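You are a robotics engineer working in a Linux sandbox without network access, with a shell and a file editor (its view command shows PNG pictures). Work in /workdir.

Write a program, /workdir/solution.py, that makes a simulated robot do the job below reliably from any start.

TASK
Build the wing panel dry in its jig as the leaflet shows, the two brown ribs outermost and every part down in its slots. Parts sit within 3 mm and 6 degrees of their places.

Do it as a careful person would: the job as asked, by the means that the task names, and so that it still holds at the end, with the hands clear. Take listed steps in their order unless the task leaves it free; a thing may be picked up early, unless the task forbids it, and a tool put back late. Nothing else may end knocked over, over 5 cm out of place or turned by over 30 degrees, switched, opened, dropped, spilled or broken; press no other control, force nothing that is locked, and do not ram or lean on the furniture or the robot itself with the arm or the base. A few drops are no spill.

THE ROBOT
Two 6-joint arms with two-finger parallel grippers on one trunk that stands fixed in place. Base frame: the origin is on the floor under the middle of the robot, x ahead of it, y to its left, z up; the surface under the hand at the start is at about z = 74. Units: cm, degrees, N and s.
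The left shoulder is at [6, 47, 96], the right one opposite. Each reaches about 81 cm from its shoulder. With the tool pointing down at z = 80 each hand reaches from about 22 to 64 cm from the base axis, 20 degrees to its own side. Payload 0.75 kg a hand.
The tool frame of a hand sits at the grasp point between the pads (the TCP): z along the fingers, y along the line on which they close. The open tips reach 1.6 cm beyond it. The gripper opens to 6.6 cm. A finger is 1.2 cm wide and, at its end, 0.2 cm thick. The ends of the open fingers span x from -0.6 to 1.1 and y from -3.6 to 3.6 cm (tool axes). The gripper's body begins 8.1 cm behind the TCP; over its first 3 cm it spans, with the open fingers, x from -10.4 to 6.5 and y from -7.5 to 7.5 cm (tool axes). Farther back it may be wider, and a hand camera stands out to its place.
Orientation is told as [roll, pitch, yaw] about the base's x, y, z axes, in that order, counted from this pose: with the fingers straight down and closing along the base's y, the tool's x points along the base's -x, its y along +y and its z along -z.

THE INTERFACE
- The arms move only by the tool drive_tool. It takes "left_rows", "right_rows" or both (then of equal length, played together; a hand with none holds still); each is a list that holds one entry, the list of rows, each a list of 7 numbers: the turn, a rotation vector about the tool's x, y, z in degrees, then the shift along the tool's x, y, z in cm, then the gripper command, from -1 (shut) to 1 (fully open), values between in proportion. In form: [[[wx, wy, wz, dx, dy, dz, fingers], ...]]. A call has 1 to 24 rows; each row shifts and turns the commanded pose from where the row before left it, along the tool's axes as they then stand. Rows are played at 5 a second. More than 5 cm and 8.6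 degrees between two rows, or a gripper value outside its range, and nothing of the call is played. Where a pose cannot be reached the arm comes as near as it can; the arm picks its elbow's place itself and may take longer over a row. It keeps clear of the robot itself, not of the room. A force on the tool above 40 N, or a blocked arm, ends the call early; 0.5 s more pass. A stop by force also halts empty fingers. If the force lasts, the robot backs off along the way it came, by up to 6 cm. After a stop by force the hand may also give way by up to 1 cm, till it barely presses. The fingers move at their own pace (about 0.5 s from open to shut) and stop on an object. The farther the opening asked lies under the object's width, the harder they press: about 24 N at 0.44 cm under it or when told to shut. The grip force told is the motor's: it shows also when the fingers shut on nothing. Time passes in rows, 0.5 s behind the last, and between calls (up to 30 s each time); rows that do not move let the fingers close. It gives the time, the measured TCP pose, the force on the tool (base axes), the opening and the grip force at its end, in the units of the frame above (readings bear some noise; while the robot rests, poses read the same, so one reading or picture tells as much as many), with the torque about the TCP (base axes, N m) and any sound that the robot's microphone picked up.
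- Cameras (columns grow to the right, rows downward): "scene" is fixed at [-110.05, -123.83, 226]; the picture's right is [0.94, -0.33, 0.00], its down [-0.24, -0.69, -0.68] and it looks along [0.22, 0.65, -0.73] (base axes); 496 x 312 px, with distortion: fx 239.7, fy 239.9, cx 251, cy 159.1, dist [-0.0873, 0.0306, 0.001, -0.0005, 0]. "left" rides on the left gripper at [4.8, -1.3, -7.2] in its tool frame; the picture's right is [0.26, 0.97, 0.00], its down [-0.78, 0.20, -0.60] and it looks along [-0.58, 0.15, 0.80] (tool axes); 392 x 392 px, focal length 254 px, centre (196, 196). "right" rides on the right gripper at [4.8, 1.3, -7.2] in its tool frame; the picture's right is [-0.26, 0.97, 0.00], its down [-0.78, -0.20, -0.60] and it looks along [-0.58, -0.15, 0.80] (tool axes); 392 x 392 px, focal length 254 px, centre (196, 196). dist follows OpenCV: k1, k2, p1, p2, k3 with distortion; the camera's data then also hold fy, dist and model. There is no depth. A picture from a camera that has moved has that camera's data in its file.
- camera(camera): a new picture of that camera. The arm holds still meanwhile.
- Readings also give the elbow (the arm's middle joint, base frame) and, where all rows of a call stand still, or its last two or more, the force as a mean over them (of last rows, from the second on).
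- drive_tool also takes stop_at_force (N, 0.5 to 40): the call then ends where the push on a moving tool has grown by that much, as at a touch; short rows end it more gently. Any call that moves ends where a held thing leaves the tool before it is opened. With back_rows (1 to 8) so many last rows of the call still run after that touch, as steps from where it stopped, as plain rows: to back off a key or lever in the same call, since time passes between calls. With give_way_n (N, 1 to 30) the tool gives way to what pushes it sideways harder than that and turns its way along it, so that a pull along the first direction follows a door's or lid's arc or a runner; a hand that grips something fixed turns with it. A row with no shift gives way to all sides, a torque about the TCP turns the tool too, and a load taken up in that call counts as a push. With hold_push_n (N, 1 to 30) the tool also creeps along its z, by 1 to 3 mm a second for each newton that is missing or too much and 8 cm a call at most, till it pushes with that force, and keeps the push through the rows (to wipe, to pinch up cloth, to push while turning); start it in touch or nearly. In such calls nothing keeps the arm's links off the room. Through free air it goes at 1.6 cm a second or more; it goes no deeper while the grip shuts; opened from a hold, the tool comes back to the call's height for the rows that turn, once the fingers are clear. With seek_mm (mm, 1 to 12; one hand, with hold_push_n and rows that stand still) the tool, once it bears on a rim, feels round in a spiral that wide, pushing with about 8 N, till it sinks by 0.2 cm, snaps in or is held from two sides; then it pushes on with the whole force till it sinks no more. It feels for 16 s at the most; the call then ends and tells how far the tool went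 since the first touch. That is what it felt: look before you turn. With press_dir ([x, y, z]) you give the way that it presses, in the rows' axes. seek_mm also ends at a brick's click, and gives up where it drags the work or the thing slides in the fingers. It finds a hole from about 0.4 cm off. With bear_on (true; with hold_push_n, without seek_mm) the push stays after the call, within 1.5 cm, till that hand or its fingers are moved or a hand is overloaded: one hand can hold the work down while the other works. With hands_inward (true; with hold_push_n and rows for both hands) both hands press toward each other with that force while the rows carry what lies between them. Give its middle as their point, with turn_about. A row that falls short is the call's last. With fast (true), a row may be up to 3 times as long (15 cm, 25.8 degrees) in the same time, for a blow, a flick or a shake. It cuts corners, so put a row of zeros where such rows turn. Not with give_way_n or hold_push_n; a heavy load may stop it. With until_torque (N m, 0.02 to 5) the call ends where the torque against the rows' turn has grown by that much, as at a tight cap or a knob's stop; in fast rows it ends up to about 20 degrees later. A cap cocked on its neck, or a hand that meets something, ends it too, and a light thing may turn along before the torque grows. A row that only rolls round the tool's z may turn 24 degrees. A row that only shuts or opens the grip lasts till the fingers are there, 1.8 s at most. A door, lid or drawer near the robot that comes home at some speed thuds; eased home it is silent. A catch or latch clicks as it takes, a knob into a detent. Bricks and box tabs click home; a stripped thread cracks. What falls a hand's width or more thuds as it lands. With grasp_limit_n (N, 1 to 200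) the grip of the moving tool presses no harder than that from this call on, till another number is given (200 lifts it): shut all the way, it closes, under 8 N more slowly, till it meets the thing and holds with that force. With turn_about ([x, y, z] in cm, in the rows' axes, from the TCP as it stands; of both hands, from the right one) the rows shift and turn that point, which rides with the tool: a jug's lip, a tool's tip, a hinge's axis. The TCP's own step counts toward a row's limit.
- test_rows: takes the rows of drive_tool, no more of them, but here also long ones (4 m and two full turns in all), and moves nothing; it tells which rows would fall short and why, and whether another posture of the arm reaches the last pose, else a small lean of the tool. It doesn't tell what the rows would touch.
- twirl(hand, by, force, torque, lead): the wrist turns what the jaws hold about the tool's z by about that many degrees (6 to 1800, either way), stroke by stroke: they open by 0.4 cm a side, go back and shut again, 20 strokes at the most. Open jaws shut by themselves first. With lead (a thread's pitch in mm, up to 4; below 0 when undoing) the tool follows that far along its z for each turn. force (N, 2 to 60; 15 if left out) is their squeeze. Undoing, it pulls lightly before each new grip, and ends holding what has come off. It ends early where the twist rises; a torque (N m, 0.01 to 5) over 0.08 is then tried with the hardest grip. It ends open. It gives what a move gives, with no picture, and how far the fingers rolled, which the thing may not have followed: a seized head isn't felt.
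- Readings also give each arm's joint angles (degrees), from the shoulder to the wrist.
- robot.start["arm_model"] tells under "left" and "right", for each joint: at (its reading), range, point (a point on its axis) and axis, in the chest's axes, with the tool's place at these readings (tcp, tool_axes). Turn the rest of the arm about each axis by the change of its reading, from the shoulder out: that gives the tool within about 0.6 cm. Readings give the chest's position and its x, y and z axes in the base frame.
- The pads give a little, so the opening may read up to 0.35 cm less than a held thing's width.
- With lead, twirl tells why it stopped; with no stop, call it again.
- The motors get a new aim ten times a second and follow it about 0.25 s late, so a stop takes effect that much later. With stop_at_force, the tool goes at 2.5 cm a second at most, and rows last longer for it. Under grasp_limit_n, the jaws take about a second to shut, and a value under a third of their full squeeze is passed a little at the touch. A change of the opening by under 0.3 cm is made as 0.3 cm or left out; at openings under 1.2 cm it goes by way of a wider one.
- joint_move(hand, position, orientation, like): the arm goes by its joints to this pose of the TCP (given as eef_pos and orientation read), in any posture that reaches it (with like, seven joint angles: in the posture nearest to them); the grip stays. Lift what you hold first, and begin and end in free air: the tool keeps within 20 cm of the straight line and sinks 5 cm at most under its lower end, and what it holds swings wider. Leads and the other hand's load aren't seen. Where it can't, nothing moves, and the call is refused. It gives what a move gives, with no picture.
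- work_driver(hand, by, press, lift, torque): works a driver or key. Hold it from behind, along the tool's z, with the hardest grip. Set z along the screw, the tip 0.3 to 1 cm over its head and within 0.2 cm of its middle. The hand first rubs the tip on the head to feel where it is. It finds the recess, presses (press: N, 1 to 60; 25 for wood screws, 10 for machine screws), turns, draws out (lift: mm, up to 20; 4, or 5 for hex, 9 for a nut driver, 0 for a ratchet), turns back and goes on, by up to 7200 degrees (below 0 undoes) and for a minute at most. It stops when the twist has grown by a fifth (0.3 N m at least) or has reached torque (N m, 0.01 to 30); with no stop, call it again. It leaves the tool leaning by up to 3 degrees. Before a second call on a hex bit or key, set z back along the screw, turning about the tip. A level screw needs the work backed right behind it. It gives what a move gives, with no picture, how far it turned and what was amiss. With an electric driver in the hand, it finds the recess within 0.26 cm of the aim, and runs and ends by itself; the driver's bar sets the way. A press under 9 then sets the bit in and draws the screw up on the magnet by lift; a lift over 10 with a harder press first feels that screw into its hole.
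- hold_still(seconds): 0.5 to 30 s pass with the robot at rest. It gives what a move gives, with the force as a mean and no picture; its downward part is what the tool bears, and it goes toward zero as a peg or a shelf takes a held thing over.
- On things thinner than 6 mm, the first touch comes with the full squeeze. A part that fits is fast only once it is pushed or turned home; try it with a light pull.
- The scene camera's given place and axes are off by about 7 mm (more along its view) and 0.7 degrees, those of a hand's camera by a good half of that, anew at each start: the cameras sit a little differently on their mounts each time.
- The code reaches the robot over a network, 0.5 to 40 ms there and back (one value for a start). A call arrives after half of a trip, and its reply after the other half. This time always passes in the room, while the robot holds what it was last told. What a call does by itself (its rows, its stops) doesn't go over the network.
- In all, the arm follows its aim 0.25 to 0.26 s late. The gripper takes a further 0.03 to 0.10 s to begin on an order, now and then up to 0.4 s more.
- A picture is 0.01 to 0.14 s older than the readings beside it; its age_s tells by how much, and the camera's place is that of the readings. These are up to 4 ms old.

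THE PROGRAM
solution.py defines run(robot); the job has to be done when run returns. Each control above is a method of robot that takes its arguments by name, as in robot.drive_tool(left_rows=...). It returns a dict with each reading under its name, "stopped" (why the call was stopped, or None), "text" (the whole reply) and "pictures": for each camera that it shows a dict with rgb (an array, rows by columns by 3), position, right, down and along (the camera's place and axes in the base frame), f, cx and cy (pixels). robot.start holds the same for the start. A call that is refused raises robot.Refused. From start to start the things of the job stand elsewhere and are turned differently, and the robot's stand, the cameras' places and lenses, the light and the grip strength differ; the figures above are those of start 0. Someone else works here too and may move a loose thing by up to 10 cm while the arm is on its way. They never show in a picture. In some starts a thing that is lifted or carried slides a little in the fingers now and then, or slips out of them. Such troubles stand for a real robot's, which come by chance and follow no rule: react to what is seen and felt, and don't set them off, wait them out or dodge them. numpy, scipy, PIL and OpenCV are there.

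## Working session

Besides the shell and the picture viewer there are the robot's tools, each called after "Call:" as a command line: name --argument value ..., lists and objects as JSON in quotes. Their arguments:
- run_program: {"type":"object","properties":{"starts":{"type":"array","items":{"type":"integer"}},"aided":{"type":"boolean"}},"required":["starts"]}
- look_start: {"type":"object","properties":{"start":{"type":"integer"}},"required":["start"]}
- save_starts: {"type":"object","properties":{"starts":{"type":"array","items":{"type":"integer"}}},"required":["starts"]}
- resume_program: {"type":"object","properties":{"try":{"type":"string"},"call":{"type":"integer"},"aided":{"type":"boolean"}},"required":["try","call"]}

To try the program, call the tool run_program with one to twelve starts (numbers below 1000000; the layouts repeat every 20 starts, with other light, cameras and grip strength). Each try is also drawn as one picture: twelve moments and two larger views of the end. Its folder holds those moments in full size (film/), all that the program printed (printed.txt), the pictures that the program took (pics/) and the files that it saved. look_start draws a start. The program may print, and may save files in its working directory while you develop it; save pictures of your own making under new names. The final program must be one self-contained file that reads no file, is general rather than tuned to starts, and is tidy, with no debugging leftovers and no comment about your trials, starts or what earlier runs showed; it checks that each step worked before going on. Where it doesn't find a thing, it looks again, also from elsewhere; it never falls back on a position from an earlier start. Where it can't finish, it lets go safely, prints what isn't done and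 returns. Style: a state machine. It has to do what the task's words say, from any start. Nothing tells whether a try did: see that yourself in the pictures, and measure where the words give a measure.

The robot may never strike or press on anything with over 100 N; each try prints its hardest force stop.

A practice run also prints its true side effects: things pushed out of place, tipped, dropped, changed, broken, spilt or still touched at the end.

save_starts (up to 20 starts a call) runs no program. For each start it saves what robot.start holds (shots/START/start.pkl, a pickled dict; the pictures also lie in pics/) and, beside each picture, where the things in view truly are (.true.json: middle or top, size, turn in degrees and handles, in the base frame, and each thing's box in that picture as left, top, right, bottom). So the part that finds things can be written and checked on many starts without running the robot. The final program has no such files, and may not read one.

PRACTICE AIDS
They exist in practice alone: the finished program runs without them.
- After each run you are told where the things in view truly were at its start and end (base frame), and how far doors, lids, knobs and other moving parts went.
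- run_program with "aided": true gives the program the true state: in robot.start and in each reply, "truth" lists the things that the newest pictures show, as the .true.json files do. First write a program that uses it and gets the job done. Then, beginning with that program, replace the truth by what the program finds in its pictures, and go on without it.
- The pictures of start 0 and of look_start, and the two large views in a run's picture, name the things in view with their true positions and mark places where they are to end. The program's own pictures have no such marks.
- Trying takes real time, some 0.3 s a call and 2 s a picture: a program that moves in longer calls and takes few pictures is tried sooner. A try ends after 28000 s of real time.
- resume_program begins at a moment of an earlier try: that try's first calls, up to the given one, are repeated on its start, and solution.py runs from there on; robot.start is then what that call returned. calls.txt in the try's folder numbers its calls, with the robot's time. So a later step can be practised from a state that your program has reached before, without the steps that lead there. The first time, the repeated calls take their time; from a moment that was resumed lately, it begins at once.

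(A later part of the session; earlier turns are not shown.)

View /workdir/tmp/a.png

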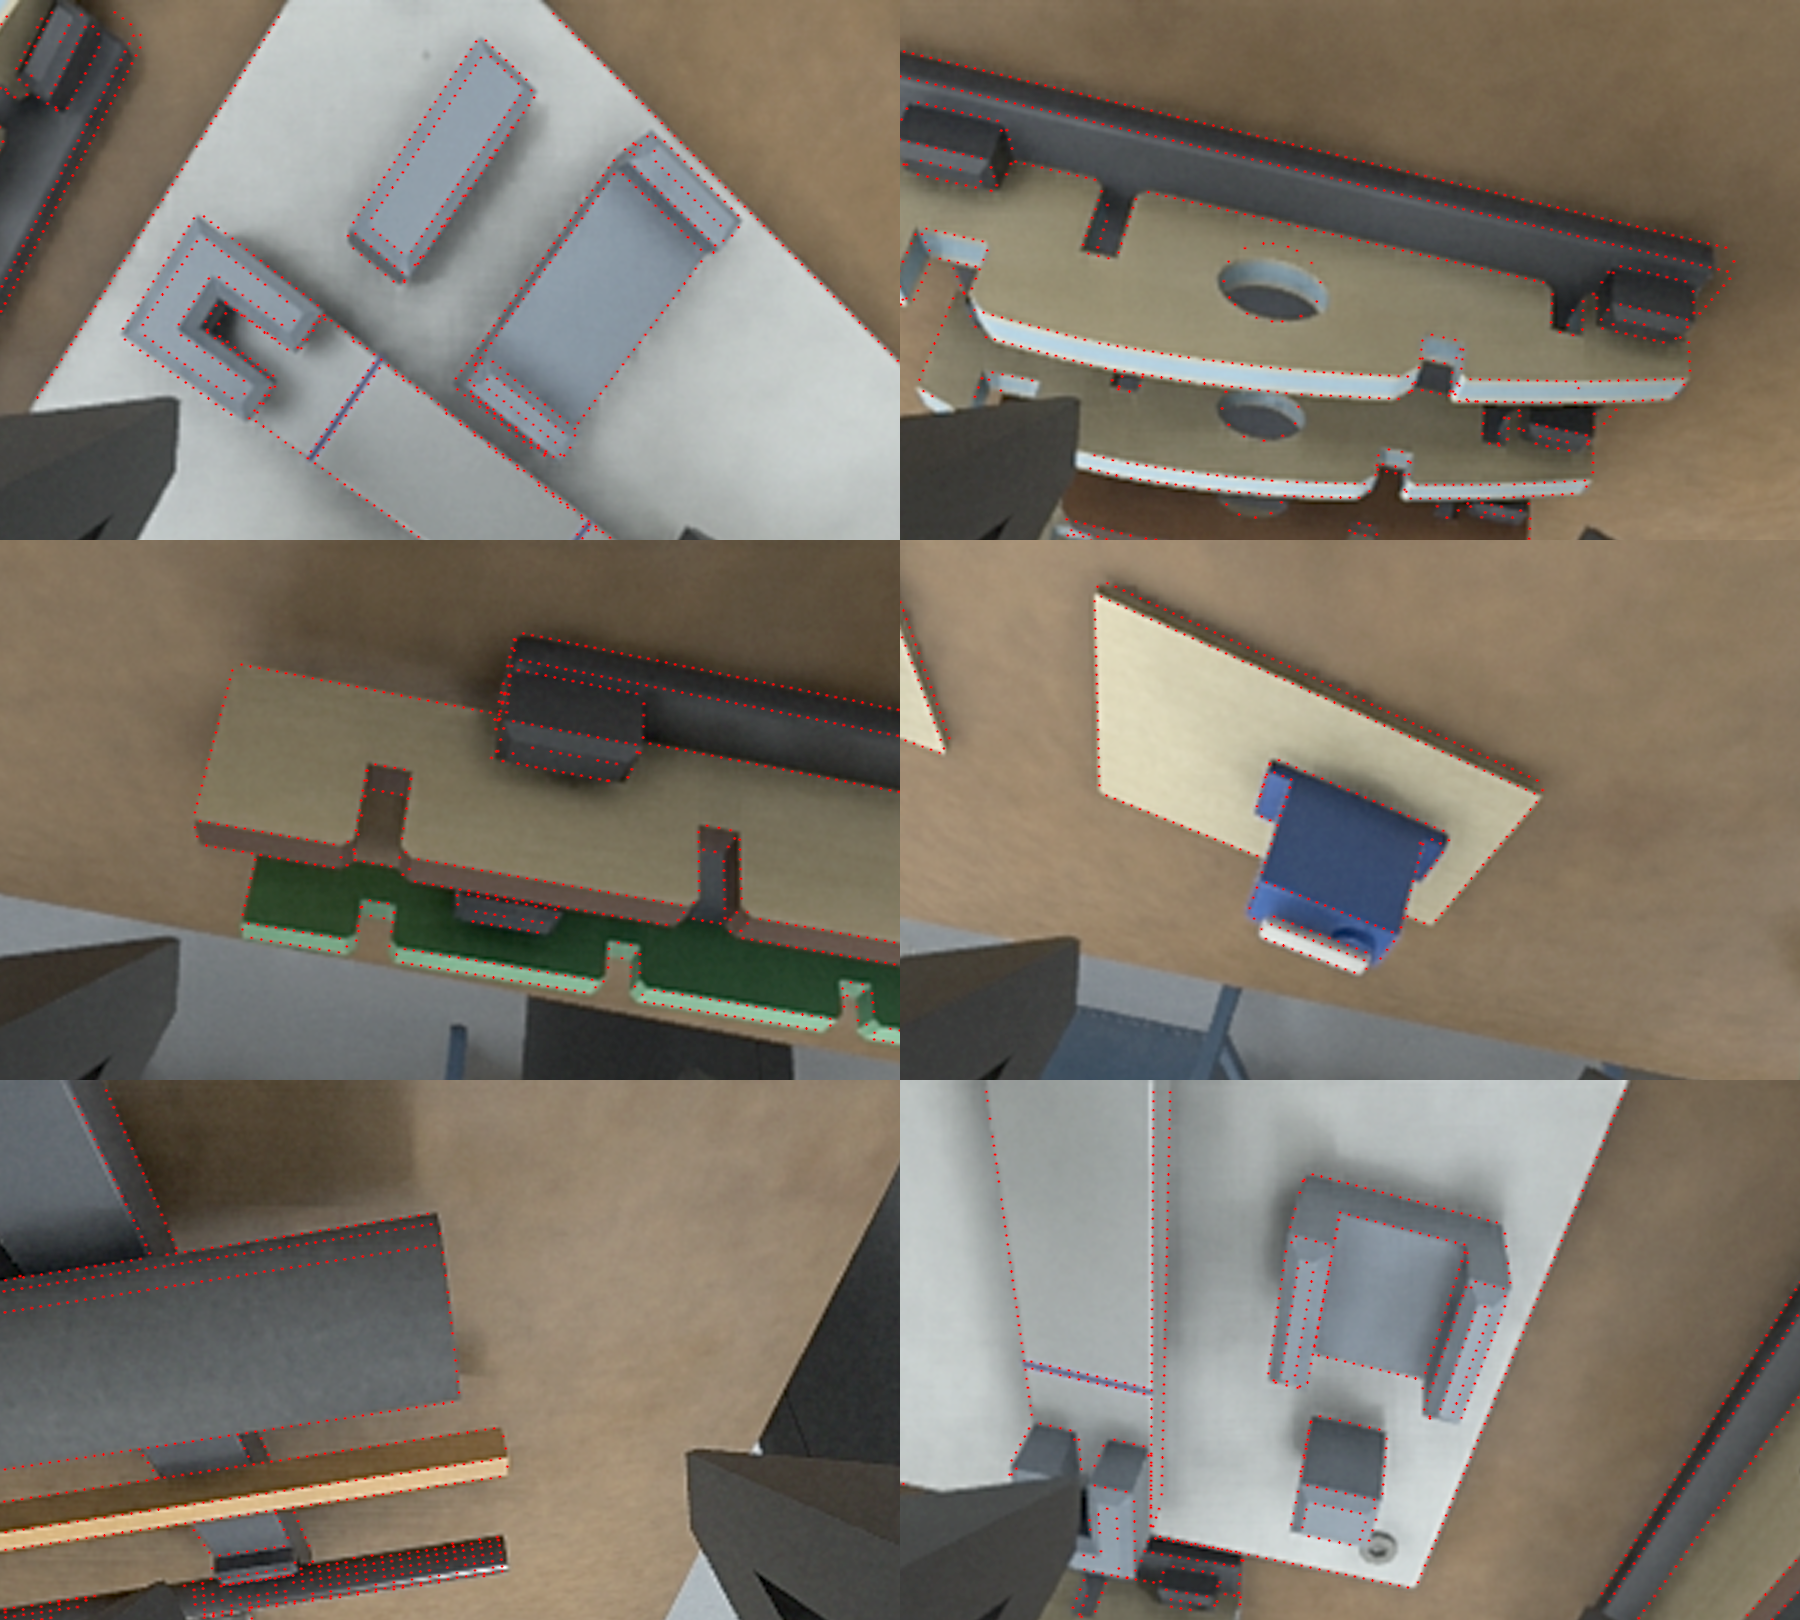

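```bash
cd /workdir && ls -la . dev runs && cat kin.py && cat tools.py && cat explib2.py && cat plan1.py
```

```text
.:
total 60
drwxr-xr-x  8 agent agent 4096 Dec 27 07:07 .
drwxr-xr-x 22 root  root  4096 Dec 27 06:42 ..
drwxr-xr-x  2 agent agent 4096 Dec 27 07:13 dev
-rw-r--r--  1 agent agent 2240 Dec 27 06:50 explib.py
-rw-r--r--  1 agent agent 3290 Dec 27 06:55 explib2.py
-rw-r--r--  1 agent agent 1315 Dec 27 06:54 kin.py
drwxr-xr-x  2 agent agent 4096 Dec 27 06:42 pics
-rw-r--r--  1 agent agent 2074 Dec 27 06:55 plan1.py
drwxr-xr-x  6 agent agent 4096 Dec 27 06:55 runs
drwxr-xr-x 22 agent agent 4096 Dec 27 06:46 shots
-rw-r--r--  1 agent agent 6679 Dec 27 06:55 solution.py
drwxr-xr-x  3 agent agent 4096 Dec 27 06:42 start0
drwxr-xr-x  2 agent agent 4096 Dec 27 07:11 tmp
-rw-r--r--  1 agent agent 1451 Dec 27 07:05 tools.py

dev:
total 40
drwxr-xr-x 2 agent agent 4096 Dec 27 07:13 .
drwxr-xr-x 8 agent agent 4096 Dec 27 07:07 ..
-rw-r--r-- 1 agent agent 3555 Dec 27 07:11 ba.py
-rw-r--r-- 1 agent agent 1145 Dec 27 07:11 col.py
-rw-r--r-- 1 agent agent 3019 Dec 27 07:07 fit0.py
-rw-r--r-- 1 agent agent 5500 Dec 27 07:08 models0.py
-rw-r--r-- 1 agent agent  269 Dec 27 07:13 ov.py
-rw-r--r-- 1 agent agent 7446 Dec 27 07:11 vis0.py

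runs:
total 24
drwxr-xr-x 6 agent agent 4096 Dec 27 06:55 .
drwxr-xr-x 8 agent agent 4096 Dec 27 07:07 ..
drwxr-xr-x 3 agent agent 4096 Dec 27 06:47 002_start1
drwxr-xr-x 4 agent agent 4096 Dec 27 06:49 003_start0
drwxr-xr-x 4 agent agent 4096 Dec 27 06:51 004_start2
drwxr-xr-x 4 agent agent 4096 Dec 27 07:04 005_start2
import numpy as np
from scipy.spatial.transform import Rotation as Rot
def rx(a): c,s=np.cos(a),np.sin(a); return np.array([[1,0,0],[0,c,-s],[0,s,c]])
def ry(a): c,s=np.cos(a),np.sin(a); return np.array([[c,0,s],[0,1,0],[-s,0,c]])
def rz(a): c,s=np.cos(a),np.sin(a); return np.array([[c,-s,0],[s,c,0],[0,0,1]])
UP=np.hypot(6,30); OFF=np.arctan2(6,30); FORE=30.0; HAND=19.97
def fk(h,q):
    sg=1 if h=='right' else -1
    a=np.radians(q)
    R=rz(sg*a[0]); p=np.array([6,-47*sg,96.])
    p=p+R@ry(a[1]+OFF)@[0,0,UP]
    R=R@ry(a[1]+a[2]); p=p+R@[0,0,FORE]
    R=R@rz(sg*a[3])@ry(a[4])@rz(sg*a[5])
    return p+R@[0,0,HAND],R
LO=np.array([-175,-104,14,-175,-105,-175.]); HI=np.array([175,70,178,175,126,175.])
def ik(h,p,R,flip=False):
    sg=1 if h=='right' else -1
    d=p-HAND*R[:,2]-[6,-47*sg,96.]
    r=np.hypot(d[0],d[1]); D=np.hypot(r,d[2])
    c=(D*D-UP*UP-FORE*FORE)/(2*UP*FORE)
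    if abs(c)>1: return None
    e=np.arccos(c); az=np.arctan2(d[1],d[0])
    u=np.arctan2(r,d[2])-np.arctan2(FORE*np.sin(e),UP+FORE*c)
    M=(rz(az)@ry(u+e)).T@R
    b=np.arccos(np.clip(M[2,2],-1,1)); s=-1 if flip else 1
    a4=np.arctan2(s*M[1,2],s*M[0,2]); a6=np.arctan2(s*M[2,1],-s*M[2,0])
    return np.degrees([sg*az,u-OFF,e+OFF,sg*a4,s*b,sg*a6])
def margin(q): return -99 if q is None else min((q-LO).min(),(HI-q).min())
import cv2, numpy as np, pickle, json, glob
def up(p,out,s=3,rot=False,crop=None):
    im=cv2.imread(p) if isinstance(p,str) else p
    if crop: im=im[crop[1]:crop[3],crop[0]:crop[2]]
    if rot: im=im[::-1,::-1]
    cv2.imwrite(out,cv2.resize(im,None,fx=s,fy=s,interpolation=cv2.INTER_CUBIC))
def sheet(ims,out,cols=4,s=1.0):
    ims=[cv2.imread(i) if isinstance(i,str) else i for i in ims]
    ims=[cv2.resize(i,None,fx=s,fy=s,interpolation=cv2.INTER_CUBIC if s>1 else cv2.INTER_AREA) for i in ims]
    h=max(i.shape[0] for i in ims); w=max(i.shape[1] for i in ims)
    rows=(len(ims)+cols-1)//cols
    o=np.zeros((rows*h,cols*w,3),np.uint8)
    for k,i in enumerate(ims): o[(k//cols)*h:(k//cols)*h+i.shape[0],(k%cols)*w:(k%cols)*w+i.shape[1]]=i
    cv2.imwrite(out,o)
def zoom(im,box,s=4,gamma=1.0,grid=20):
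    x0,y0,x1,y1=box
    c=im[y0:y1,x0:x1]
    c=(255*(c/255.)**gamma).astype(np.uint8)
    c=cv2.resize(c,None,fx=s,fy=s,interpolation=cv2.INTER_CUBIC)
    for x in range((x0//grid+1)*grid,x1,grid):
        X=int((x-x0+0.5)*s); cv2.line(c,(X,0),(X,6),(0,255,255),1); cv2.putText(c,str(x),(X-12,18),0,0.4,(0,255,255),1)
    for y in range((y0//grid+1)*grid,y1,grid):
        Y=int((y-y0+0.5)*s); cv2.line(c,(0,Y),(6,Y),(0,255,255),1); cv2.putText(c,str(y),(8,Y+4),0,0.4,(0,255,255),1)
    return c
def load(run): return pickle.load(open(glob.glob(f'runs/{run:03d}_*')[0]+'/log.pkl','rb'))
def bgr(l): return l['pic']['rgb'][:,:,::-1].copy()
import pickle
R0=np.diag([-1.,1,-1])
def ori2R(o): return Rot.from_euler('xyz',o,degrees=True).as_matrix()@R0
def R2ori(R): return Rot.from_matrix(R@R0).as_euler('xyz',degrees=True)
LOG=[]
HP=np.array([[0,3.6,1.6],[0,-3.6,1.6],[-10.4,2.5,-9],[-10.4,-2.5,-9],[-10.4,0,-13],[3,7.5,-8.1],[3,-7.5,-8.1],[-3,7.5,-8.1],[-3,-7.5,-8.1],[6.5,3,-7],[6.5,-3,-7],[3,0,-22],[-3,0,-22],[0,3,-22],[0,-3,-22]])
CAMP={'left':np.array([4.8,-1.3,-7.2]),'right':np.array([4.8,1.3,-7.2])}
CAMR={'left':Rot.from_rotvec([-31.18,-23.96,72.45],degrees=True).as_matrix(),'right':Rot.from_rotvec([-25.71,-33.38,100.83],degrees=True).as_matrix()}
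def clear(h,q,floor):
    p,R=fk(h,q); P=p+HP@R.T
    return min((P[:,2]-floor).min(),(65+0.45*(P[:,2]-74)-P[:,0]).min() if True else 9, (P[:,0]-20).min())
class Arm:
    def __init__(s,robot,h):
        s.robot=robot; s.h=h; s.r=robot.start; s.g=1
        s.q=ik(h,np.array(s.r[h+'_eef_pos']),ori2R(s.r[h+'_orientation']))
    def play(s,qs,g=None,**kw):
        s.g=s.g if g is None else g
        p,R=fk(s.h,s.q); rows=[]
        for q in qs:
            p1,R1=fk(s.h,q)
            rows.append([float(x) for x in(*Rot.from_matrix(R.T@R1).as_rotvec(degrees=True),*(R.T@(p1-p)),s.g)]); p,R=p1,R1
        for i in range(0,len(rows),24):
            s.r=s.robot.drive_tool(**{s.h+'_rows':[rows[i:i+24]]},**kw)
            if s.r['stopped'] or 'out of reach' in s.r['text']:
                print('STOP',s.r['stopped'],s.r['text'][-400:]); raise SystemExit
        s.q=np.array(qs[-1])
    def goq(s,q,floor=80):
        t=np.linspace(0,1,200)[:,None]
        for b in range(0,60,4):
            Q=s.q+(q-s.q)*t; Q[:,1]-=b*np.sin(np.pi*t[:,0])**0.7
            lim=min(0,clear(s.h,s.q,floor),clear(s.h,q,floor))-0.01
            if all(clear(s.h,x,floor)>=lim for x in Q[::5]): break
        out=[]; p,R=fk(s.h,s.q)
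        for k in range(1,200):
            p1,R1=fk(s.h,Q[k])
            if k==199 or np.linalg.norm(p1-p)>3 or Rot.from_matrix(R.T@R1).magnitude()>0.105:
                out.append(Q[k]); p,R=p1,R1
        s.play(out+[Q[-1]])
    def snap(s,tag=''):
        r=s.robot.camera(camera=s.h); pic=r['pictures'][s.h]
        LOG.append(dict(tag=tag,hand=s.h,pic=pic,read={k:v for k,v in s.r.items() if k not in('pictures','truth')},truth=r.get('truth'),cmd=s.q,g=s.g))
        pickle.dump(LOG,open('log.pkl','wb'))
        return pic
def view(h,target,dist,az,el,floor=79.5,qprev=None):
    """camera at azimuth az, elevation el from target; target a bit toward picture top"""
    a,e=np.radians([az,el]); d=np.array([np.cos(a)*np.cos(e),np.sin(a)*np.cos(e),np.sin(e)])
    c=np.array(target)+dist*d; best=None
    x=np.cross(d,[0,0.01,1]); x/=np.linalg.norm(x); B=np.array([x,np.cross(-d,x),-d]).T
    for roll,off in [(r,o) for r in range(0,360,10) for o in(0,-12,-22)]:
        C=B@rz(np.radians(roll))@rx(np.radians(off))
        R=C@CAMR[h].T; p=c-R@CAMP[h]; q=ik(h,p,R)
        if margin(q)<4 or q[4]<20 or abs(q[3])>100 or clear(h,q,floor)<0: continue
        sc=min(clear(h,q,floor),2)+min(margin(q),15)*0.2-(0 if qprev is None else 0.01*abs(q-qprev).max())
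        if best is None or sc>best[0]: best=(sc,q)
    return None if best is None else best[1]
PARK={'left':ik('left',np.array([32,55,100.]),R0),'right':ik('right',np.array([32,-55,100.]),R0)}
def plan(h):
    sg=1 if h=='left' else -1
    V=[]
    J=np.array([50.3,-2.7,76])
    for tx,ty in((-7,14),(-3,17),(4,17),(7,14)):
        for az,el,d in((180,80,13),(180,45,14),(90*sg,45,14),(-90*sg,55,14),(0,55,14),(135*sg,35,14)):
            V.append(('jig',J+[tx,ty*sg,0],d,az,el))
    for ty in(0,8):
        for az,el,d in((180,60,22),(135*sg,60,25),(90*sg,50,25),(180,45,16)):
            V.append(('jig',J+[0,ty*sg,0],d,az,el))
    if h=='left':
        for az,el,d in((90,30,15),(90,45,13),(90,65,14),(180,85,15),(180,45,14),(135,40,14),(45,45,14)):
            V.append(('rib',[49.6,39.7,76.3],d,az,el))
        for az,el,d in((-90,45,13),(-90,60,13),(180,70,16)):
            V.append(('rib',[50.8,19.5,76.3],d,az,el))
        for az,el,d in((160,85,12),(160,40,12),(70,35,12),(-20,35,12),(-110,40,12)):
            V.append(('servo',[33.8,32.5,75.3],d,az,el))
        for ty in(20,10):
          for az,el,d in((0,40,13),(180,80,14),(90,45,14),(20,55,13)):
            V.append(('spar',[33,ty,76],d,az,el))
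    else:
        for ty in(-10,):
          for az,el,d in((0,40,13),(180,80,14),(-90,45,14),(20,55,13)):
            V.append(('spar',[33,ty,76],d,az,el))
        for t in([34,-28,76],[34,-36,76],[42,-49,75],[40,-32,76]):
          for az,el,d in((180,35,11),(180,80,14),(-90,45,14),(90,45,14)):
            V.append(('strip',t,d,az,el))
        for az,el,d in((180,80,26),(-90,60,24),(90,60,24),(0,70,24)):
            V.append(('strip',[48,-38,76],d,az,el))
    out=[];q=None
    for tag,t,d,az,el in V:
        for dd in(0,1.5,3,5,8):
            q1=view(h,t,d+dd,az,el,qprev=q,floor=79)
            if q1 is not None: break
        if q1 is not None: q=q1; out.append((tag,q))
    print(h,len(V),len(out),[t for t,q in out])
    return out
def run(robot):
    A={h:Arm(robot,h) for h in('left','right')}
    for h in A: A[h].goq(PARK[h])
    for h in A:
        for g in(-1,-0.8,-0.5,0,0.5,1):
            A[h].play([A[h].q]*3,g); A[h].snap('finger')
        for tag,q in plan(h):
            A[h].goq(q); A[h].snap(tag)
        A[h].goq(PARK[h])
```

```bash
cd /workdir && cat dev/vis0.py dev/models0.py dev/fit0.py
```

```text
import cv2, numpy as np
from scipy.spatial.transform import Rotation as Rot
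def pose(R=None,p=(0,0,0)):
    T=np.eye(4); T[:3,3]=p
    if R is not None: T[:3,:3]=R
    return T
def inv(T): return pose(T[:3,:3].T,-T[:3,:3].T@T[:3,3])
def app(T,P): return np.asarray(P,float)@T[:3,:3].T+T[:3,3]
def exp6(x): return pose(cv2.Rodrigues(np.array(x[3:6],float))[0],x[:3])
def log6(T): return np.r_[T[:3,3],Rot.from_matrix(T[:3,:3]).as_rotvec()]
def place(x,y,z,yaw=0): return exp6([x,y,z,0,0,np.radians(yaw)])
class Shape:
    def __init__(s): s.V=[];s.F=[];s.C=[];s.E=[]
    def face(s,idx,col): s.F.append(np.array(idx)); s.C.append(col)
    def loft(s,rings,side,caps,smooth=False):
        n=len(rings[0]); b=len(s.V)
        a=np.array(rings[0],float); nn=np.cross(a,np.roll(a,-1,0)).sum(0)
        if nn@(np.mean(rings[-1],0)-a.mean(0))<0: rings=[r[::-1] for r in rings]
        for r in rings: s.V+=[tuple(p) for p in r]
        for k in range(len(rings)):
            for i in range(n):
                j=(i+1)%n; o=b+k*n
                s.E.append((o+i,o+j))
                if k: s.face([o-n+i,o-n+j,o+j,o+i],side); s.E.append((o-n+i,o+i))
        s.face(range(b+n-1,b-1,-1),caps); s.face(range(len(s.V)-n,len(s.V)),caps)
    def box(s,x0,x1,y0,y1,z0,z1,col,c=0):
        x0,x1=min(x0,x1),max(x0,x1);y0,y1=min(y0,y1),max(y0,y1)
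        r=lambda z,d:[(x0+d,y0+d,z),(x1-d,y0+d,z),(x1-d,y1-d,z),(x0+d,y1-d,z)]
        s.loft([r(z0,0),r(z1-c,0),r(z1,c)] if c else [r(z0,0),r(z1,0)],col,col)
    def slab(s,prof,t,side,caps,axis=1):
        f=(lambda u,v,w:(u,w,v)) if axis==1 else (lambda u,v,w:(w,u,v))
        s.loft([[f(u,v,w) for u,v in prof] for w in(-t/2,t/2)],side,caps)
    def decal(s,P,col):
        b=len(s.V); s.V+=[tuple(p) for p in P]; n=len(P)
        s.face(range(b,b+n),col); s.E+=[(b+i,b+(i+1)%n) for i in range(n)]
    def patch(s,x,y,dx,dy,z,col): s.decal([(x-dx/2,y-dy/2,z),(x+dx/2,y-dy/2,z),(x+dx/2,y+dy/2,z),(x-dx/2,y+dy/2,z)],col)
    def done(s,normals=True):
        s.V=np.array(s.V,float); s.E=np.array(s.E,int).reshape(-1,2)
        if normals:
            N=np.array([np.cross(s.V[f],s.V[np.roll(f,-1)]).sum(0) for f in s.F]); s.N=N/np.linalg.norm(N,axis=1)[:,None]
            s.first=np.array([f[0] for f in s.F]); s.col=np.array([COL[c] for c in s.C],float)
        return s
COL=dict(table=(100,82,58),plate=(178,187,186),rail=(150,158,157),block=(118,135,148),mark=(50,58,125),label=(190,168,50),white=(220,226,223),
 ply=(200,188,148),burnt=(80,62,52),green=(50,92,50),lime=(118,182,137),foam=(165,195,203),brown=(90,62,42),brownedge=(64,52,46),rack=(52,56,59),
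 servo=(52,84,150),horn=(228,235,232),tray=(208,202,165),carbon=(52,54,55),spruce=(200,158,100),nose=(80,84,84),tail=(215,213,187),finger=(28,28,28),unknown=(110,110,110))
F=254.4; C0=195.5; SIZE=392; NEAR=0.8
def proj(P): return P[...,:2]/P[...,2:]*F+C0
def render(items,up):
    """items: (shape, pose in the camera's frame)"""
    ids=np.zeros((SIZE,SIZE),np.int32); zb=np.zeros((SIZE,SIZE),np.float32)
    planes=[np.zeros(3)]; cols=[COL['unknown']]; owner=[(-1,-1)]
    ax=((np.arange(SIZE)-C0)/F).astype(np.float32)
    for b,(sh,T) in enumerate(items):
        V=app(T,sh.V); N=sh.N@T[:3,:3].T; d=np.einsum('ij,ij->i',N,V[sh.first])
        shade=0.52+0.48*np.clip(N@up,-0.3,1)
        for k in np.flatnonzero(d<-1e-6):
            P=V[sh.F[k]]
            if P[:,2].min()<NEAR:
                if P[:,2].max()<=NEAR: continue
                Q=[]
                for p,q in zip(P,np.roll(P,-1,0)):
                    if p[2]>=NEAR: Q.append(p)
                    if (p[2]>=NEAR)!=(q[2]>=NEAR): Q.append(p+(q-p)*(NEAR-p[2])/(q[2]-p[2]))
                P=np.array(Q)
            uv=proj(P); lo=np.maximum(np.floor(uv.min(0)),0).astype(int); hi=np.minimum(np.ceil(uv.max(0))+1,SIZE).astype(int)
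            if hi[0]<=lo[0] or hi[1]<=lo[1]: continue
            m=np.zeros((hi[1]-lo[1],hi[0]-lo[0]),np.uint8)
            cv2.fillPoly(m,[np.round((uv-lo)*16).astype(np.int32)],1,8,4)
            pl=N[k]/d[k]; w=np.minimum(pl[0]*ax[lo[0]:hi[0]]+(pl[1]*ax[lo[1]:hi[1]]+pl[2])[:,None],1/P[:,2].min())
            win=np.s_[lo[1]:hi[1],lo[0]:hi[0]]; m=(m>0)&(w>zb[win])
            zb[win][m]=w[m]; ids[win][m]=len(planes)
            planes.append(pl); cols.append(sh.col[k]*shade[k]); owner.append((b,k))
    return ids,np.array(planes),np.array(cols,np.float32),np.array(owner)
def sample(img,uv):
    sh=uv.shape[:-1]; m=uv.reshape(sh[0],-1,2).astype(np.float32)
    return cv2.remap(img,m,None,cv2.INTER_LINEAR,borderMode=cv2.BORDER_REPLICATE).reshape(*sh,*img.shape[2:])
FEAT=np.array([[1/3,1/3,1/3],[1.2,0,-1.2],[-1,2,-1]],np.float32).T
def feat(c): return np.log(np.maximum(c,0)+10)@FEAT
def edge_points(sh,T,step):
    V=app(T,sh.V); A,B=V[sh.E[:,0]],V[sh.E[:,1]]
    t0=np.zeros(len(A)); t1=np.ones(len(A)); k=(C0+2)/F
    for n,o in(((0,0,1),-NEAR),((1,0,k),0),((-1,0,k),0),((0,1,k),0),((0,-1,k),0)):
        a,b=A@n+o,B@n+o; t=a/np.where(a==b,1e-9,a-b)
        t0=np.where(a<0,np.maximum(t0,np.where(b<0,2,t)),t0); t1=np.where(b<0,np.minimum(t1,t),t1)
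    e=np.flatnonzero(t1>t0); P=A[e]+t0[e,None]*(B-A)[e]; Q=A[e]+t1[e,None]*(B-A)[e]
    d=proj(Q)-proj(P); L=np.linalg.norm(d,axis=1); n=np.where(L>4,np.maximum(1,((L-2)/step).astype(int)),0)
    i=np.repeat(np.arange(len(e)),n); u=(np.arange(len(i))-np.repeat(np.cumsum(n)-n,n)+0.5)/n[i]
    u=0.5+(u-0.5)*(1-2/L[i]); u=u*P[i,2]/(u*P[i,2]+(1-u)*Q[i,2])
    t=t0[e][i]+u*(t1-t0)[e][i]; d=d[i]/L[i,None]
    return e[i],t,P[i]+u[:,None]*(Q-P)[i],np.c_[-d[:,1],d[:,0]]
def edges(items,up,which,mask,step=4):
    ids,planes,cols,owner=render(items,up); art=cv2.GaussianBlur(cols[ids],(0,0),0.7)
    out=[]
    for b in which:
        sh,T=items[b]; e,t,P,n=edge_points(sh,T,step)
        if not len(e): continue
        uv=proj(P); vis=np.zeros(len(e),bool); ok=(np.abs(uv-C0)<C0-3).all(1)
        for s in(-1.2,1.2):
            x,y=np.clip(np.round(uv+s*n).astype(int),0,SIZE-1).T
            f=ids[y,x]; w=np.einsum('ij,ij->i',planes[f],P)
            vis|=(np.abs(w-1)*P[:,2]<0.03)&(owner[f,0]==b); ok&=~mask[y,x]
        c=sample(art,uv[:,None]+np.array([-1.5,1.5])[:,None]*n[:,None])
        ok&=vis&(np.linalg.norm(feat(c[:,1])-feat(c[:,0]),axis=1)>0.1)
        out.append((np.full(ok.sum(),b),e[ok],t[ok],P[ok],n[ok],c[ok]))
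    if not out: return None,art
    return [np.concatenate(x) for x in zip(*out)],art
def match(img,P,n,c,R,K=3):
    uv=proj(P); s=np.arange(-R-2.5,R+3); tan=np.c_[n[:,1],-n[:,0]]
    pts=uv[:,None]+s[:,None]*n[:,None]
    prof=sum(sample(img,pts+o*tan[:,None]) for o in(-1.2,0,1.2))/3
    f=feat(prof); e=feat(c[:,1])-feat(c[:,0]); m=f[:,3:]-f[:,:-3]
    sim=2*np.einsum('isk,ik->is',m,e)/((m*m).sum(2)+(e*e).sum(1)[:,None]+0.004)
    u=np.einsum('ik,jk->ij',e,FEAT); u/=np.linalg.norm(u,axis=1)[:,None]
    loc=np.einsum('isk,ik->is',prof,c[:,1]-c[:,0])
    g=loc[:,2:-1]-loc[:,1:-2]+0.5*(loc[:,3:]-loc[:,:-3])
    a,b,d=g[:,:-2],g[:,1:-1],g[:,2:]
    pk=(b>=a)&(b>d)&(b>0); sim=np.clip(sim[:,1:-1],0,1)**2
    pos=np.arange(-R,R+1)+np.where(pk,0.5*(a-d)/np.minimum(a-2*b+d,-1e-6),0)
    w=sim*pk; k=np.argsort(-w,1)[:,:K]
    return np.take_along_axis(pos,k,1),np.take_along_axis(w,k,1),sim
def jac(P,n):
    g=np.c_[n*F/P[:,2:],-(n*P[:,:2]).sum(1)*F/P[:,2]**2]
    return g,np.c_[g,np.cross(P,g)]
def soft(pos,w,pred,sig):
    r=w*np.exp(-0.5*((pos-pred[:,None])/sig)**2); tot=r.sum(1)
    return (r*pos).sum(1)/(tot+1e-9),tot/(tot+0.08),r.max(1)
from vis0 import *
PAR=dict(px=11.0,py=19.8,pz=1.2,xm=-4.05,xr=3.45,rw=1.0,ry=18.5,rz=2.0,by0=16.3,by1=17.6,bz=3.5,bzr=3.3,bs=0.33,bc=0.25,mw=0.1,mp=5.0,
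 ly0=11.4,ly1=13.6,lx0=-10.1,lx1=-9.45,lx2=-7.55,lx3=-6.9,lzb=2.0,lz=3.4,lc=0.2,sy0=15.4,sy1=16.6,sx0=-9.3,sx1=-7.8,sz=3.4,
 ty0=11.4,ty1=13.6,tx0=4.9,tx1=5.55,tx2=9.45,tx3=10.1,tzb=2.0,tz=2.8,ux0=5.8,ux1=9.2,uz=2.8,
 scx=9.7,scy=18.5,scr=0.5,lbx=-0.3,lby=7.5,lbdx=1.1,lbdy=3.0,nx=-10.2,ndx=1.2,ndy=4.0,
 mh=2.9,md=1.45,rh=1.8,rd=0.9,sw=0.375,sc=0.2,
 r_n=-6.65,r_t=6.65,r_m=-3.02,r_r=4.48,r_w=0.33,r_hm=1.45,r_hr=0.9,r_c=0.2,r_tx=-5.03,r_tw=0.58,r_tz=1.55,r_sx=2.38,r_sw=0.38,r_sz=1.8,
 h0=2.3,h1=2.5,h2=2.8,h3=2.98,h4=2.97,h5=2.8,h6=2.5,h7=2.3,h8=1.85,h9=1.3,hx=-0.1,hz=1.45,hr=0.85,rt=0.6,
 kx=6.6,ky=11.8,kz=0.6,kcx0=5.0,kcx1=6.5,kcy0=0.35,kcy1=0.85,kcz=1.5,kp=3.5,
 gx=3.2,gy=13.5,gz=0.6,gcy0=11.4,gcx0=0.3,gcx1=0.9,gcz=1.7,
 vx=3.4,vy=2.1,vz=0.3,v0=-2.2,v1=0.1,vw=0.6,vh=2.5,vf=0.4,vfz=0.5,vn0=-2.0,vn1=-0.1,vnw=0.3,vnz0=2.75,vnz=2.95)
class NS:
    def __init__(s,d): s.__dict__.update(d)
def ring(r,n=12): return [(r*np.cos(a),r*np.sin(a)) for a in np.arange(n)*2*np.pi/n]
def jig(p):
    s=Shape(); s.box(-p.px,p.px,-p.py,p.py,0,p.pz,'plate')
    for x,bz in((p.xm,p.bz),(p.xr,p.bzr)):
        s.box(x-p.rw,x+p.rw,-p.ry,p.ry,p.pz,p.rz,'rail')
        for k in range(-3,4): s.patch(x,k*p.mp,2*p.rw,p.mw,p.rz+0.01,'mark')
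        for g in(-1,1):
            r=lambda z,d:[(x+a,g*b,z) for a,b in((-p.rw+d,p.by0+d),(-p.bs-d,p.by0+d),(-p.bs-d,p.by1+d),(p.bs+d,p.by1+d),(p.bs+d,p.by0+d),(p.rw-d,p.by0+d),(p.rw-d,p.ry-d),(-p.rw+d,p.ry-d))]
            s.loft([r(p.rz,0),r(bz-p.bc,0),r(bz,p.bc)],'block','block')
    for g in(-1,1):
        s.box(p.lx0,p.lx3,g*p.ly0,g*p.ly1,p.pz,p.lzb,'block')
        for a,b in((p.lx0,p.lx1),(p.lx2,p.lx3)): s.box(a,b,g*p.ly0,g*p.ly1,p.lzb,p.lz,'block',p.lc)
        s.box(p.sx0,p.sx1,g*p.sy0,g*p.sy1,p.pz,p.sz,'block',p.lc)
        s.box(p.tx0,p.tx3,g*p.ty0,g*p.ty1,p.pz,p.tzb,'block')
        for a,b in((p.tx0,p.tx1),(p.tx2,p.tx3)): s.box(a,b,g*p.ty0,g*p.ty1,p.tzb,p.tz,'block',p.lc)
        s.box(p.ux0,p.ux1,g*p.sy0,g*p.sy1,p.pz,p.uz,'block',p.lc)
        s.patch(p.lbx,g*p.lby,p.lbdx,p.lbdy,p.pz+0.01,'label')
    s.patch(p.nx,0,p.ndx,p.ndy,p.pz+0.01,'white')
    return s
def spar(p,main):
    h,d=(p.mh,p.md) if main else(p.rh,p.rd); pr=[(17.5,h),(17.5,0),(-17.5,0),(-17.5,h)]
    for k in range(-3,4):
        y=k*p.mp; pr+=[(y-p.sw-p.sc,h),(y-p.sw,h-p.sc),(y-p.sw,d),(y+p.sw,d),(y+p.sw,h-p.sc),(y+p.sw+p.sc,h)]
    s=Shape(); s.slab(pr,0.5,*(('burnt','ply') if main else('lime','green')),axis=0); return s
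def rib(p,end):
    def cut(x,w,z,za,zb,c): return [(x-w-abs(c),za),(x-w,za+c),(x-w,z),(x+w,z),(x+w,zb+c),(x+w+abs(c),zb)]
    bot=[(p.r_n,0)]+cut(p.r_m,p.r_w,p.r_hm,0,0,p.r_c)+cut(p.r_r,p.r_w,p.r_hr,0,0,p.r_c)+[(p.r_t,0)]
    top=[(p.r_n,p.h0)]+cut(p.r_tx,p.r_tw,p.r_tz,p.h1,p.h2,-p.r_c)+[(-2.7,p.h3),(-1.2,p.h4),(0.3,p.h5)]+cut(p.r_sx,p.r_sw,p.r_sz,p.h6,p.h7,-p.r_c)+[(4.8,p.h8),(p.r_t,p.h9)]
    s=Shape(); s.slab(bot+top[::-1],p.rt,*(('brownedge','brown') if end else('foam','ply')))
    for g in(-1,1): s.decal([(p.hx+a,g*(p.rt/2+0.005),p.hz-g*b) for a,b in ring(p.hr)],'rack')
    return s
def ribrack(p):
    s=Shape(); s.box(-p.kx,p.kx,-p.ky,p.ky,0,p.kz,'rack')
    for k in range(-3,4):
        for g in(-1,1):
            for f in(-1,1): s.box(f*p.kcx0,f*p.kcx1,k*p.kp+g*p.kcy0,k*p.kp+g*p.kcy1,p.kz,p.kcz,'rack',0.15)
    return s
def sparrack(p):
    s=Shape(); s.box(-p.gx,p.gx,-p.gy,p.gy,0,p.gz,'rack')
    for x in(-2,2):
        for g in(-1,1):
            for f in(-1,1): s.box(x+g*p.gcx0,x+g*p.gcx1,f*p.gcy0,f*p.gy,p.gz,p.gcz,'rack',0.2)
    return s
def servo(p):
    s=Shape(); s.box(-p.vx,p.vx,-p.vy,p.vy,0,p.vz,'tray'); s.box(p.v0-p.vf,p.v1+p.vf,-p.vw,p.vw,p.vz,p.vfz,'servo')
    s.box(p.v0,p.v1,-p.vw,p.vw,p.vfz,p.vh,'servo'); s.box(p.vn0,p.vn1,-p.vnw,p.vnw,p.vnz0,p.vnz,'horn'); return s
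def table():
    s=Shape(); s.patch(0,0,200,200,0,'table'); s.E=[]; return s.done()
BUILD=dict(jig=jig,main=lambda p:spar(p,True),rear=lambda p:spar(p,False),rib=lambda p:rib(p,False),end=lambda p:rib(p,True),ribrack=ribrack,sparrack=sparrack,servo=servo)
PAR.update(wz=1.4,wy0=9.0,wy1=11.0,wx=9.8,wm=1.5,wmz=0.4,ws=1.5,wc0=0.55,wc1=0.95,wcx=8.2,e0=0.1,e1=2.1,e2=1.75,e3=1.25,e4=0.75,e5=0.25,e6=0.03,eh=2.3,tt=0.12,th=1.3,stw=0.3,sth=0.8,tr=0.5)
def striprack(p):
    s=Shape()
    for g in(-1,1):
        s.box(-p.wx,p.wx,g*p.wy0,g*p.wy1,0,p.wz,'rack')
        for f in(-1,1): s.box(p.wcx+f*p.wc0,p.wcx+f*p.wc1,g*p.wy0,g*p.wy1,p.wz,2.0,'rack')
    s.box(-p.wx,p.wx,-p.wm,p.wm,0,p.wmz,'rack'); s.box(-p.ws,p.ws,-p.wy0,p.wy0,0,p.wmz,'rack'); return s
def tube(p):
    s=Shape(); s.slab([(a,b+0.5) for a,b in ring(p.tr,16)],32.6,'carbon','carbon'); return s
def stringer(p):
    s=Shape(); s.box(-p.stw,p.stw,-16.3,16.3,0,p.sth,'spruce'); return s
def nose(p):
    s=Shape(); s.slab([(0.9,0),(0.9,p.eh),(0.1,p.e1),(-0.5,p.e2),(-0.82,p.e3),(-0.9,p.e4),(-0.6,p.e5),(-0.1,p.e6)],30.6,'nose','nose'); return s
def tail(p):
    s=Shape(); s.slab([(-1.9,0),(1.9,0),(1.9,p.tt),(-1.9,p.th)],30.6,'tail','tail'); return s
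BUILD.update(striprack=striprack,tube=tube,stringer=stringer,nose=nose,tail=tail)
NAMES={'main spar':'main','rear spar':'rear','end rib':'end','foam core rib':'rib','servo mount':'servo','carbon tube':'tube','spruce stringer':'stringer','leading edge strip':'nose','trailing edge strip':'tail','spar holder':'sparrack','rib holder':'ribrack','strip holder':'striprack'}
import sys; sys.path[:0]=['/workdir','/workdir/dev']
from models0 import *
from tools import *
import kin
np.set_printoptions(suppress=True,precision=2,linewidth=200)
CAMP={'left':np.array([4.8,-1.3,-7.2]),'right':np.array([4.8,1.3,-7.2])}
CAMR={'left':Rot.from_rotvec([-31.18,-23.96,72.45],degrees=True).as_matrix(),'right':Rot.from_rotvec([-25.71,-33.38,100.83],degrees=True).as_matrix()}
R0=np.diag([-1.,1,-1])
def readq(l):
    h=l['hand'];r=l['read']; q=np.delete(r[h+'_joint angles'],2); return q
def camfk(l):
    h=l['hand']; p,R=kin.fk(h,readq(l)); return pose(R,p)@pose(CAMR[h],CAMP[h])
def fingermask(L,h):
    ims=np.array([l['pic']['rgb'].max(2) for l in L if l['hand']==h and l['g']==1]); m=(np.percentile(ims,90,axis=0)<75).astype(np.uint8)
    m=cv2.morphologyEx(m,cv2.MORPH_CLOSE,np.ones((25,25))); return cv2.dilate(m,np.ones((7,7)))>0
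def track(img,scene,cam,mask,sp=(1.0,0.06),coarse=True,its=((12,4),(5,1.5),(3,0.8),(3,0.6))):
    cam0=cam.copy(); pri=np.diag(1/np.repeat(sp,3)**2); rng=np.random.default_rng(0)
    for it,(R,sig) in enumerate((((30,0),) if coarse else())+its):
        items=[(s,inv(cam)@T) for s,T in scene]
        E,art=edges(items,cam[2,:3],range(len(items)),mask)
        if E is None or len(E[0])<10: return cam,0,0,None
        b,e,t,P,n,c=E; pos,w,sim=match(img,P,n,c,R); J=-jac(P,n)[1]
        if sig==0:
            sim=cv2.dilate(sim.astype(np.float32),np.ones((1,3))); sim=cv2.GaussianBlur(sim,(9,1),2,sigmaY=0)
            x=np.zeros(6); sc=np.repeat(sp,3)*np.array([.5,.5,.5,.7,.7,.4]); k=rng.choice(len(P),min(len(P),400),replace=False)
            for f in(1,.5,.3,.15):
                X=x+f*sc*rng.standard_normal((3000,6)); d=np.round(X@J[k].T).astype(int)
                S=(sim[k,np.clip(d+R,0,2*R)]*(abs(d)<R)).mean(1); x=X[S.argmax()]
            cam=cam@exp6(x); continue
        x=np.zeros(6); x0=log6(inv(cam0)@cam)
        for s in np.geomspace(max(sig,R/3),sig,6):
            tgt,ww,q=soft(pos,w,J@x,s); W=ww/(4*max(s,1)**2)
            H=J.T@(J*W[:,None])+pri; x=np.linalg.solve(H,J.T@(W*tgt)-pri@x0)
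        cam=cam@exp6(x)
    return cam,q.mean(),len(q),np.linalg.inv(H)
def overlay(l,scene,cam,mask,s=2):
    im=cv2.resize(bgr(l),None,fx=s,fy=s,interpolation=cv2.INTER_CUBIC); items=[(sh,inv(cam)@T) for sh,T in scene]
    E,art=edges(items,cam[2,:3],range(len(items)),mask,3)
    if E is not None:
        for u in (proj(E[3])+0.5)*s-0.5: cv2.circle(im,tuple(np.round(u*16).astype(int)),12,(0,0,255),-1,cv2.LINE_AA,4)
    return im
if __name__=='__main__':
    L=load(5); p=NS(PAR); M={h:fingermask(L,h) for h in('left','right')}
    scene=[(table(),place(50,0,74)),(jig(p).done(),place(50.3,-2.7,74,0))]
    ims=[]
    import time
    for k in(6,9,23,27,29,32,63,69):
        l=L[k]; t=time.time(); cam,sc,n,_=track(l['pic']['rgb'].astype(np.float32),scene,camfk(l),M[l['hand']])
        print(k,sc,n,log6(inv(camfk(l))@cam)*[1,1,1,57,57,57],time.time()-t)
        ims.append(overlay(l,scene,cam,M[l['hand']],1.25))
    sheet(ims,'tmp/a.png',4)
```

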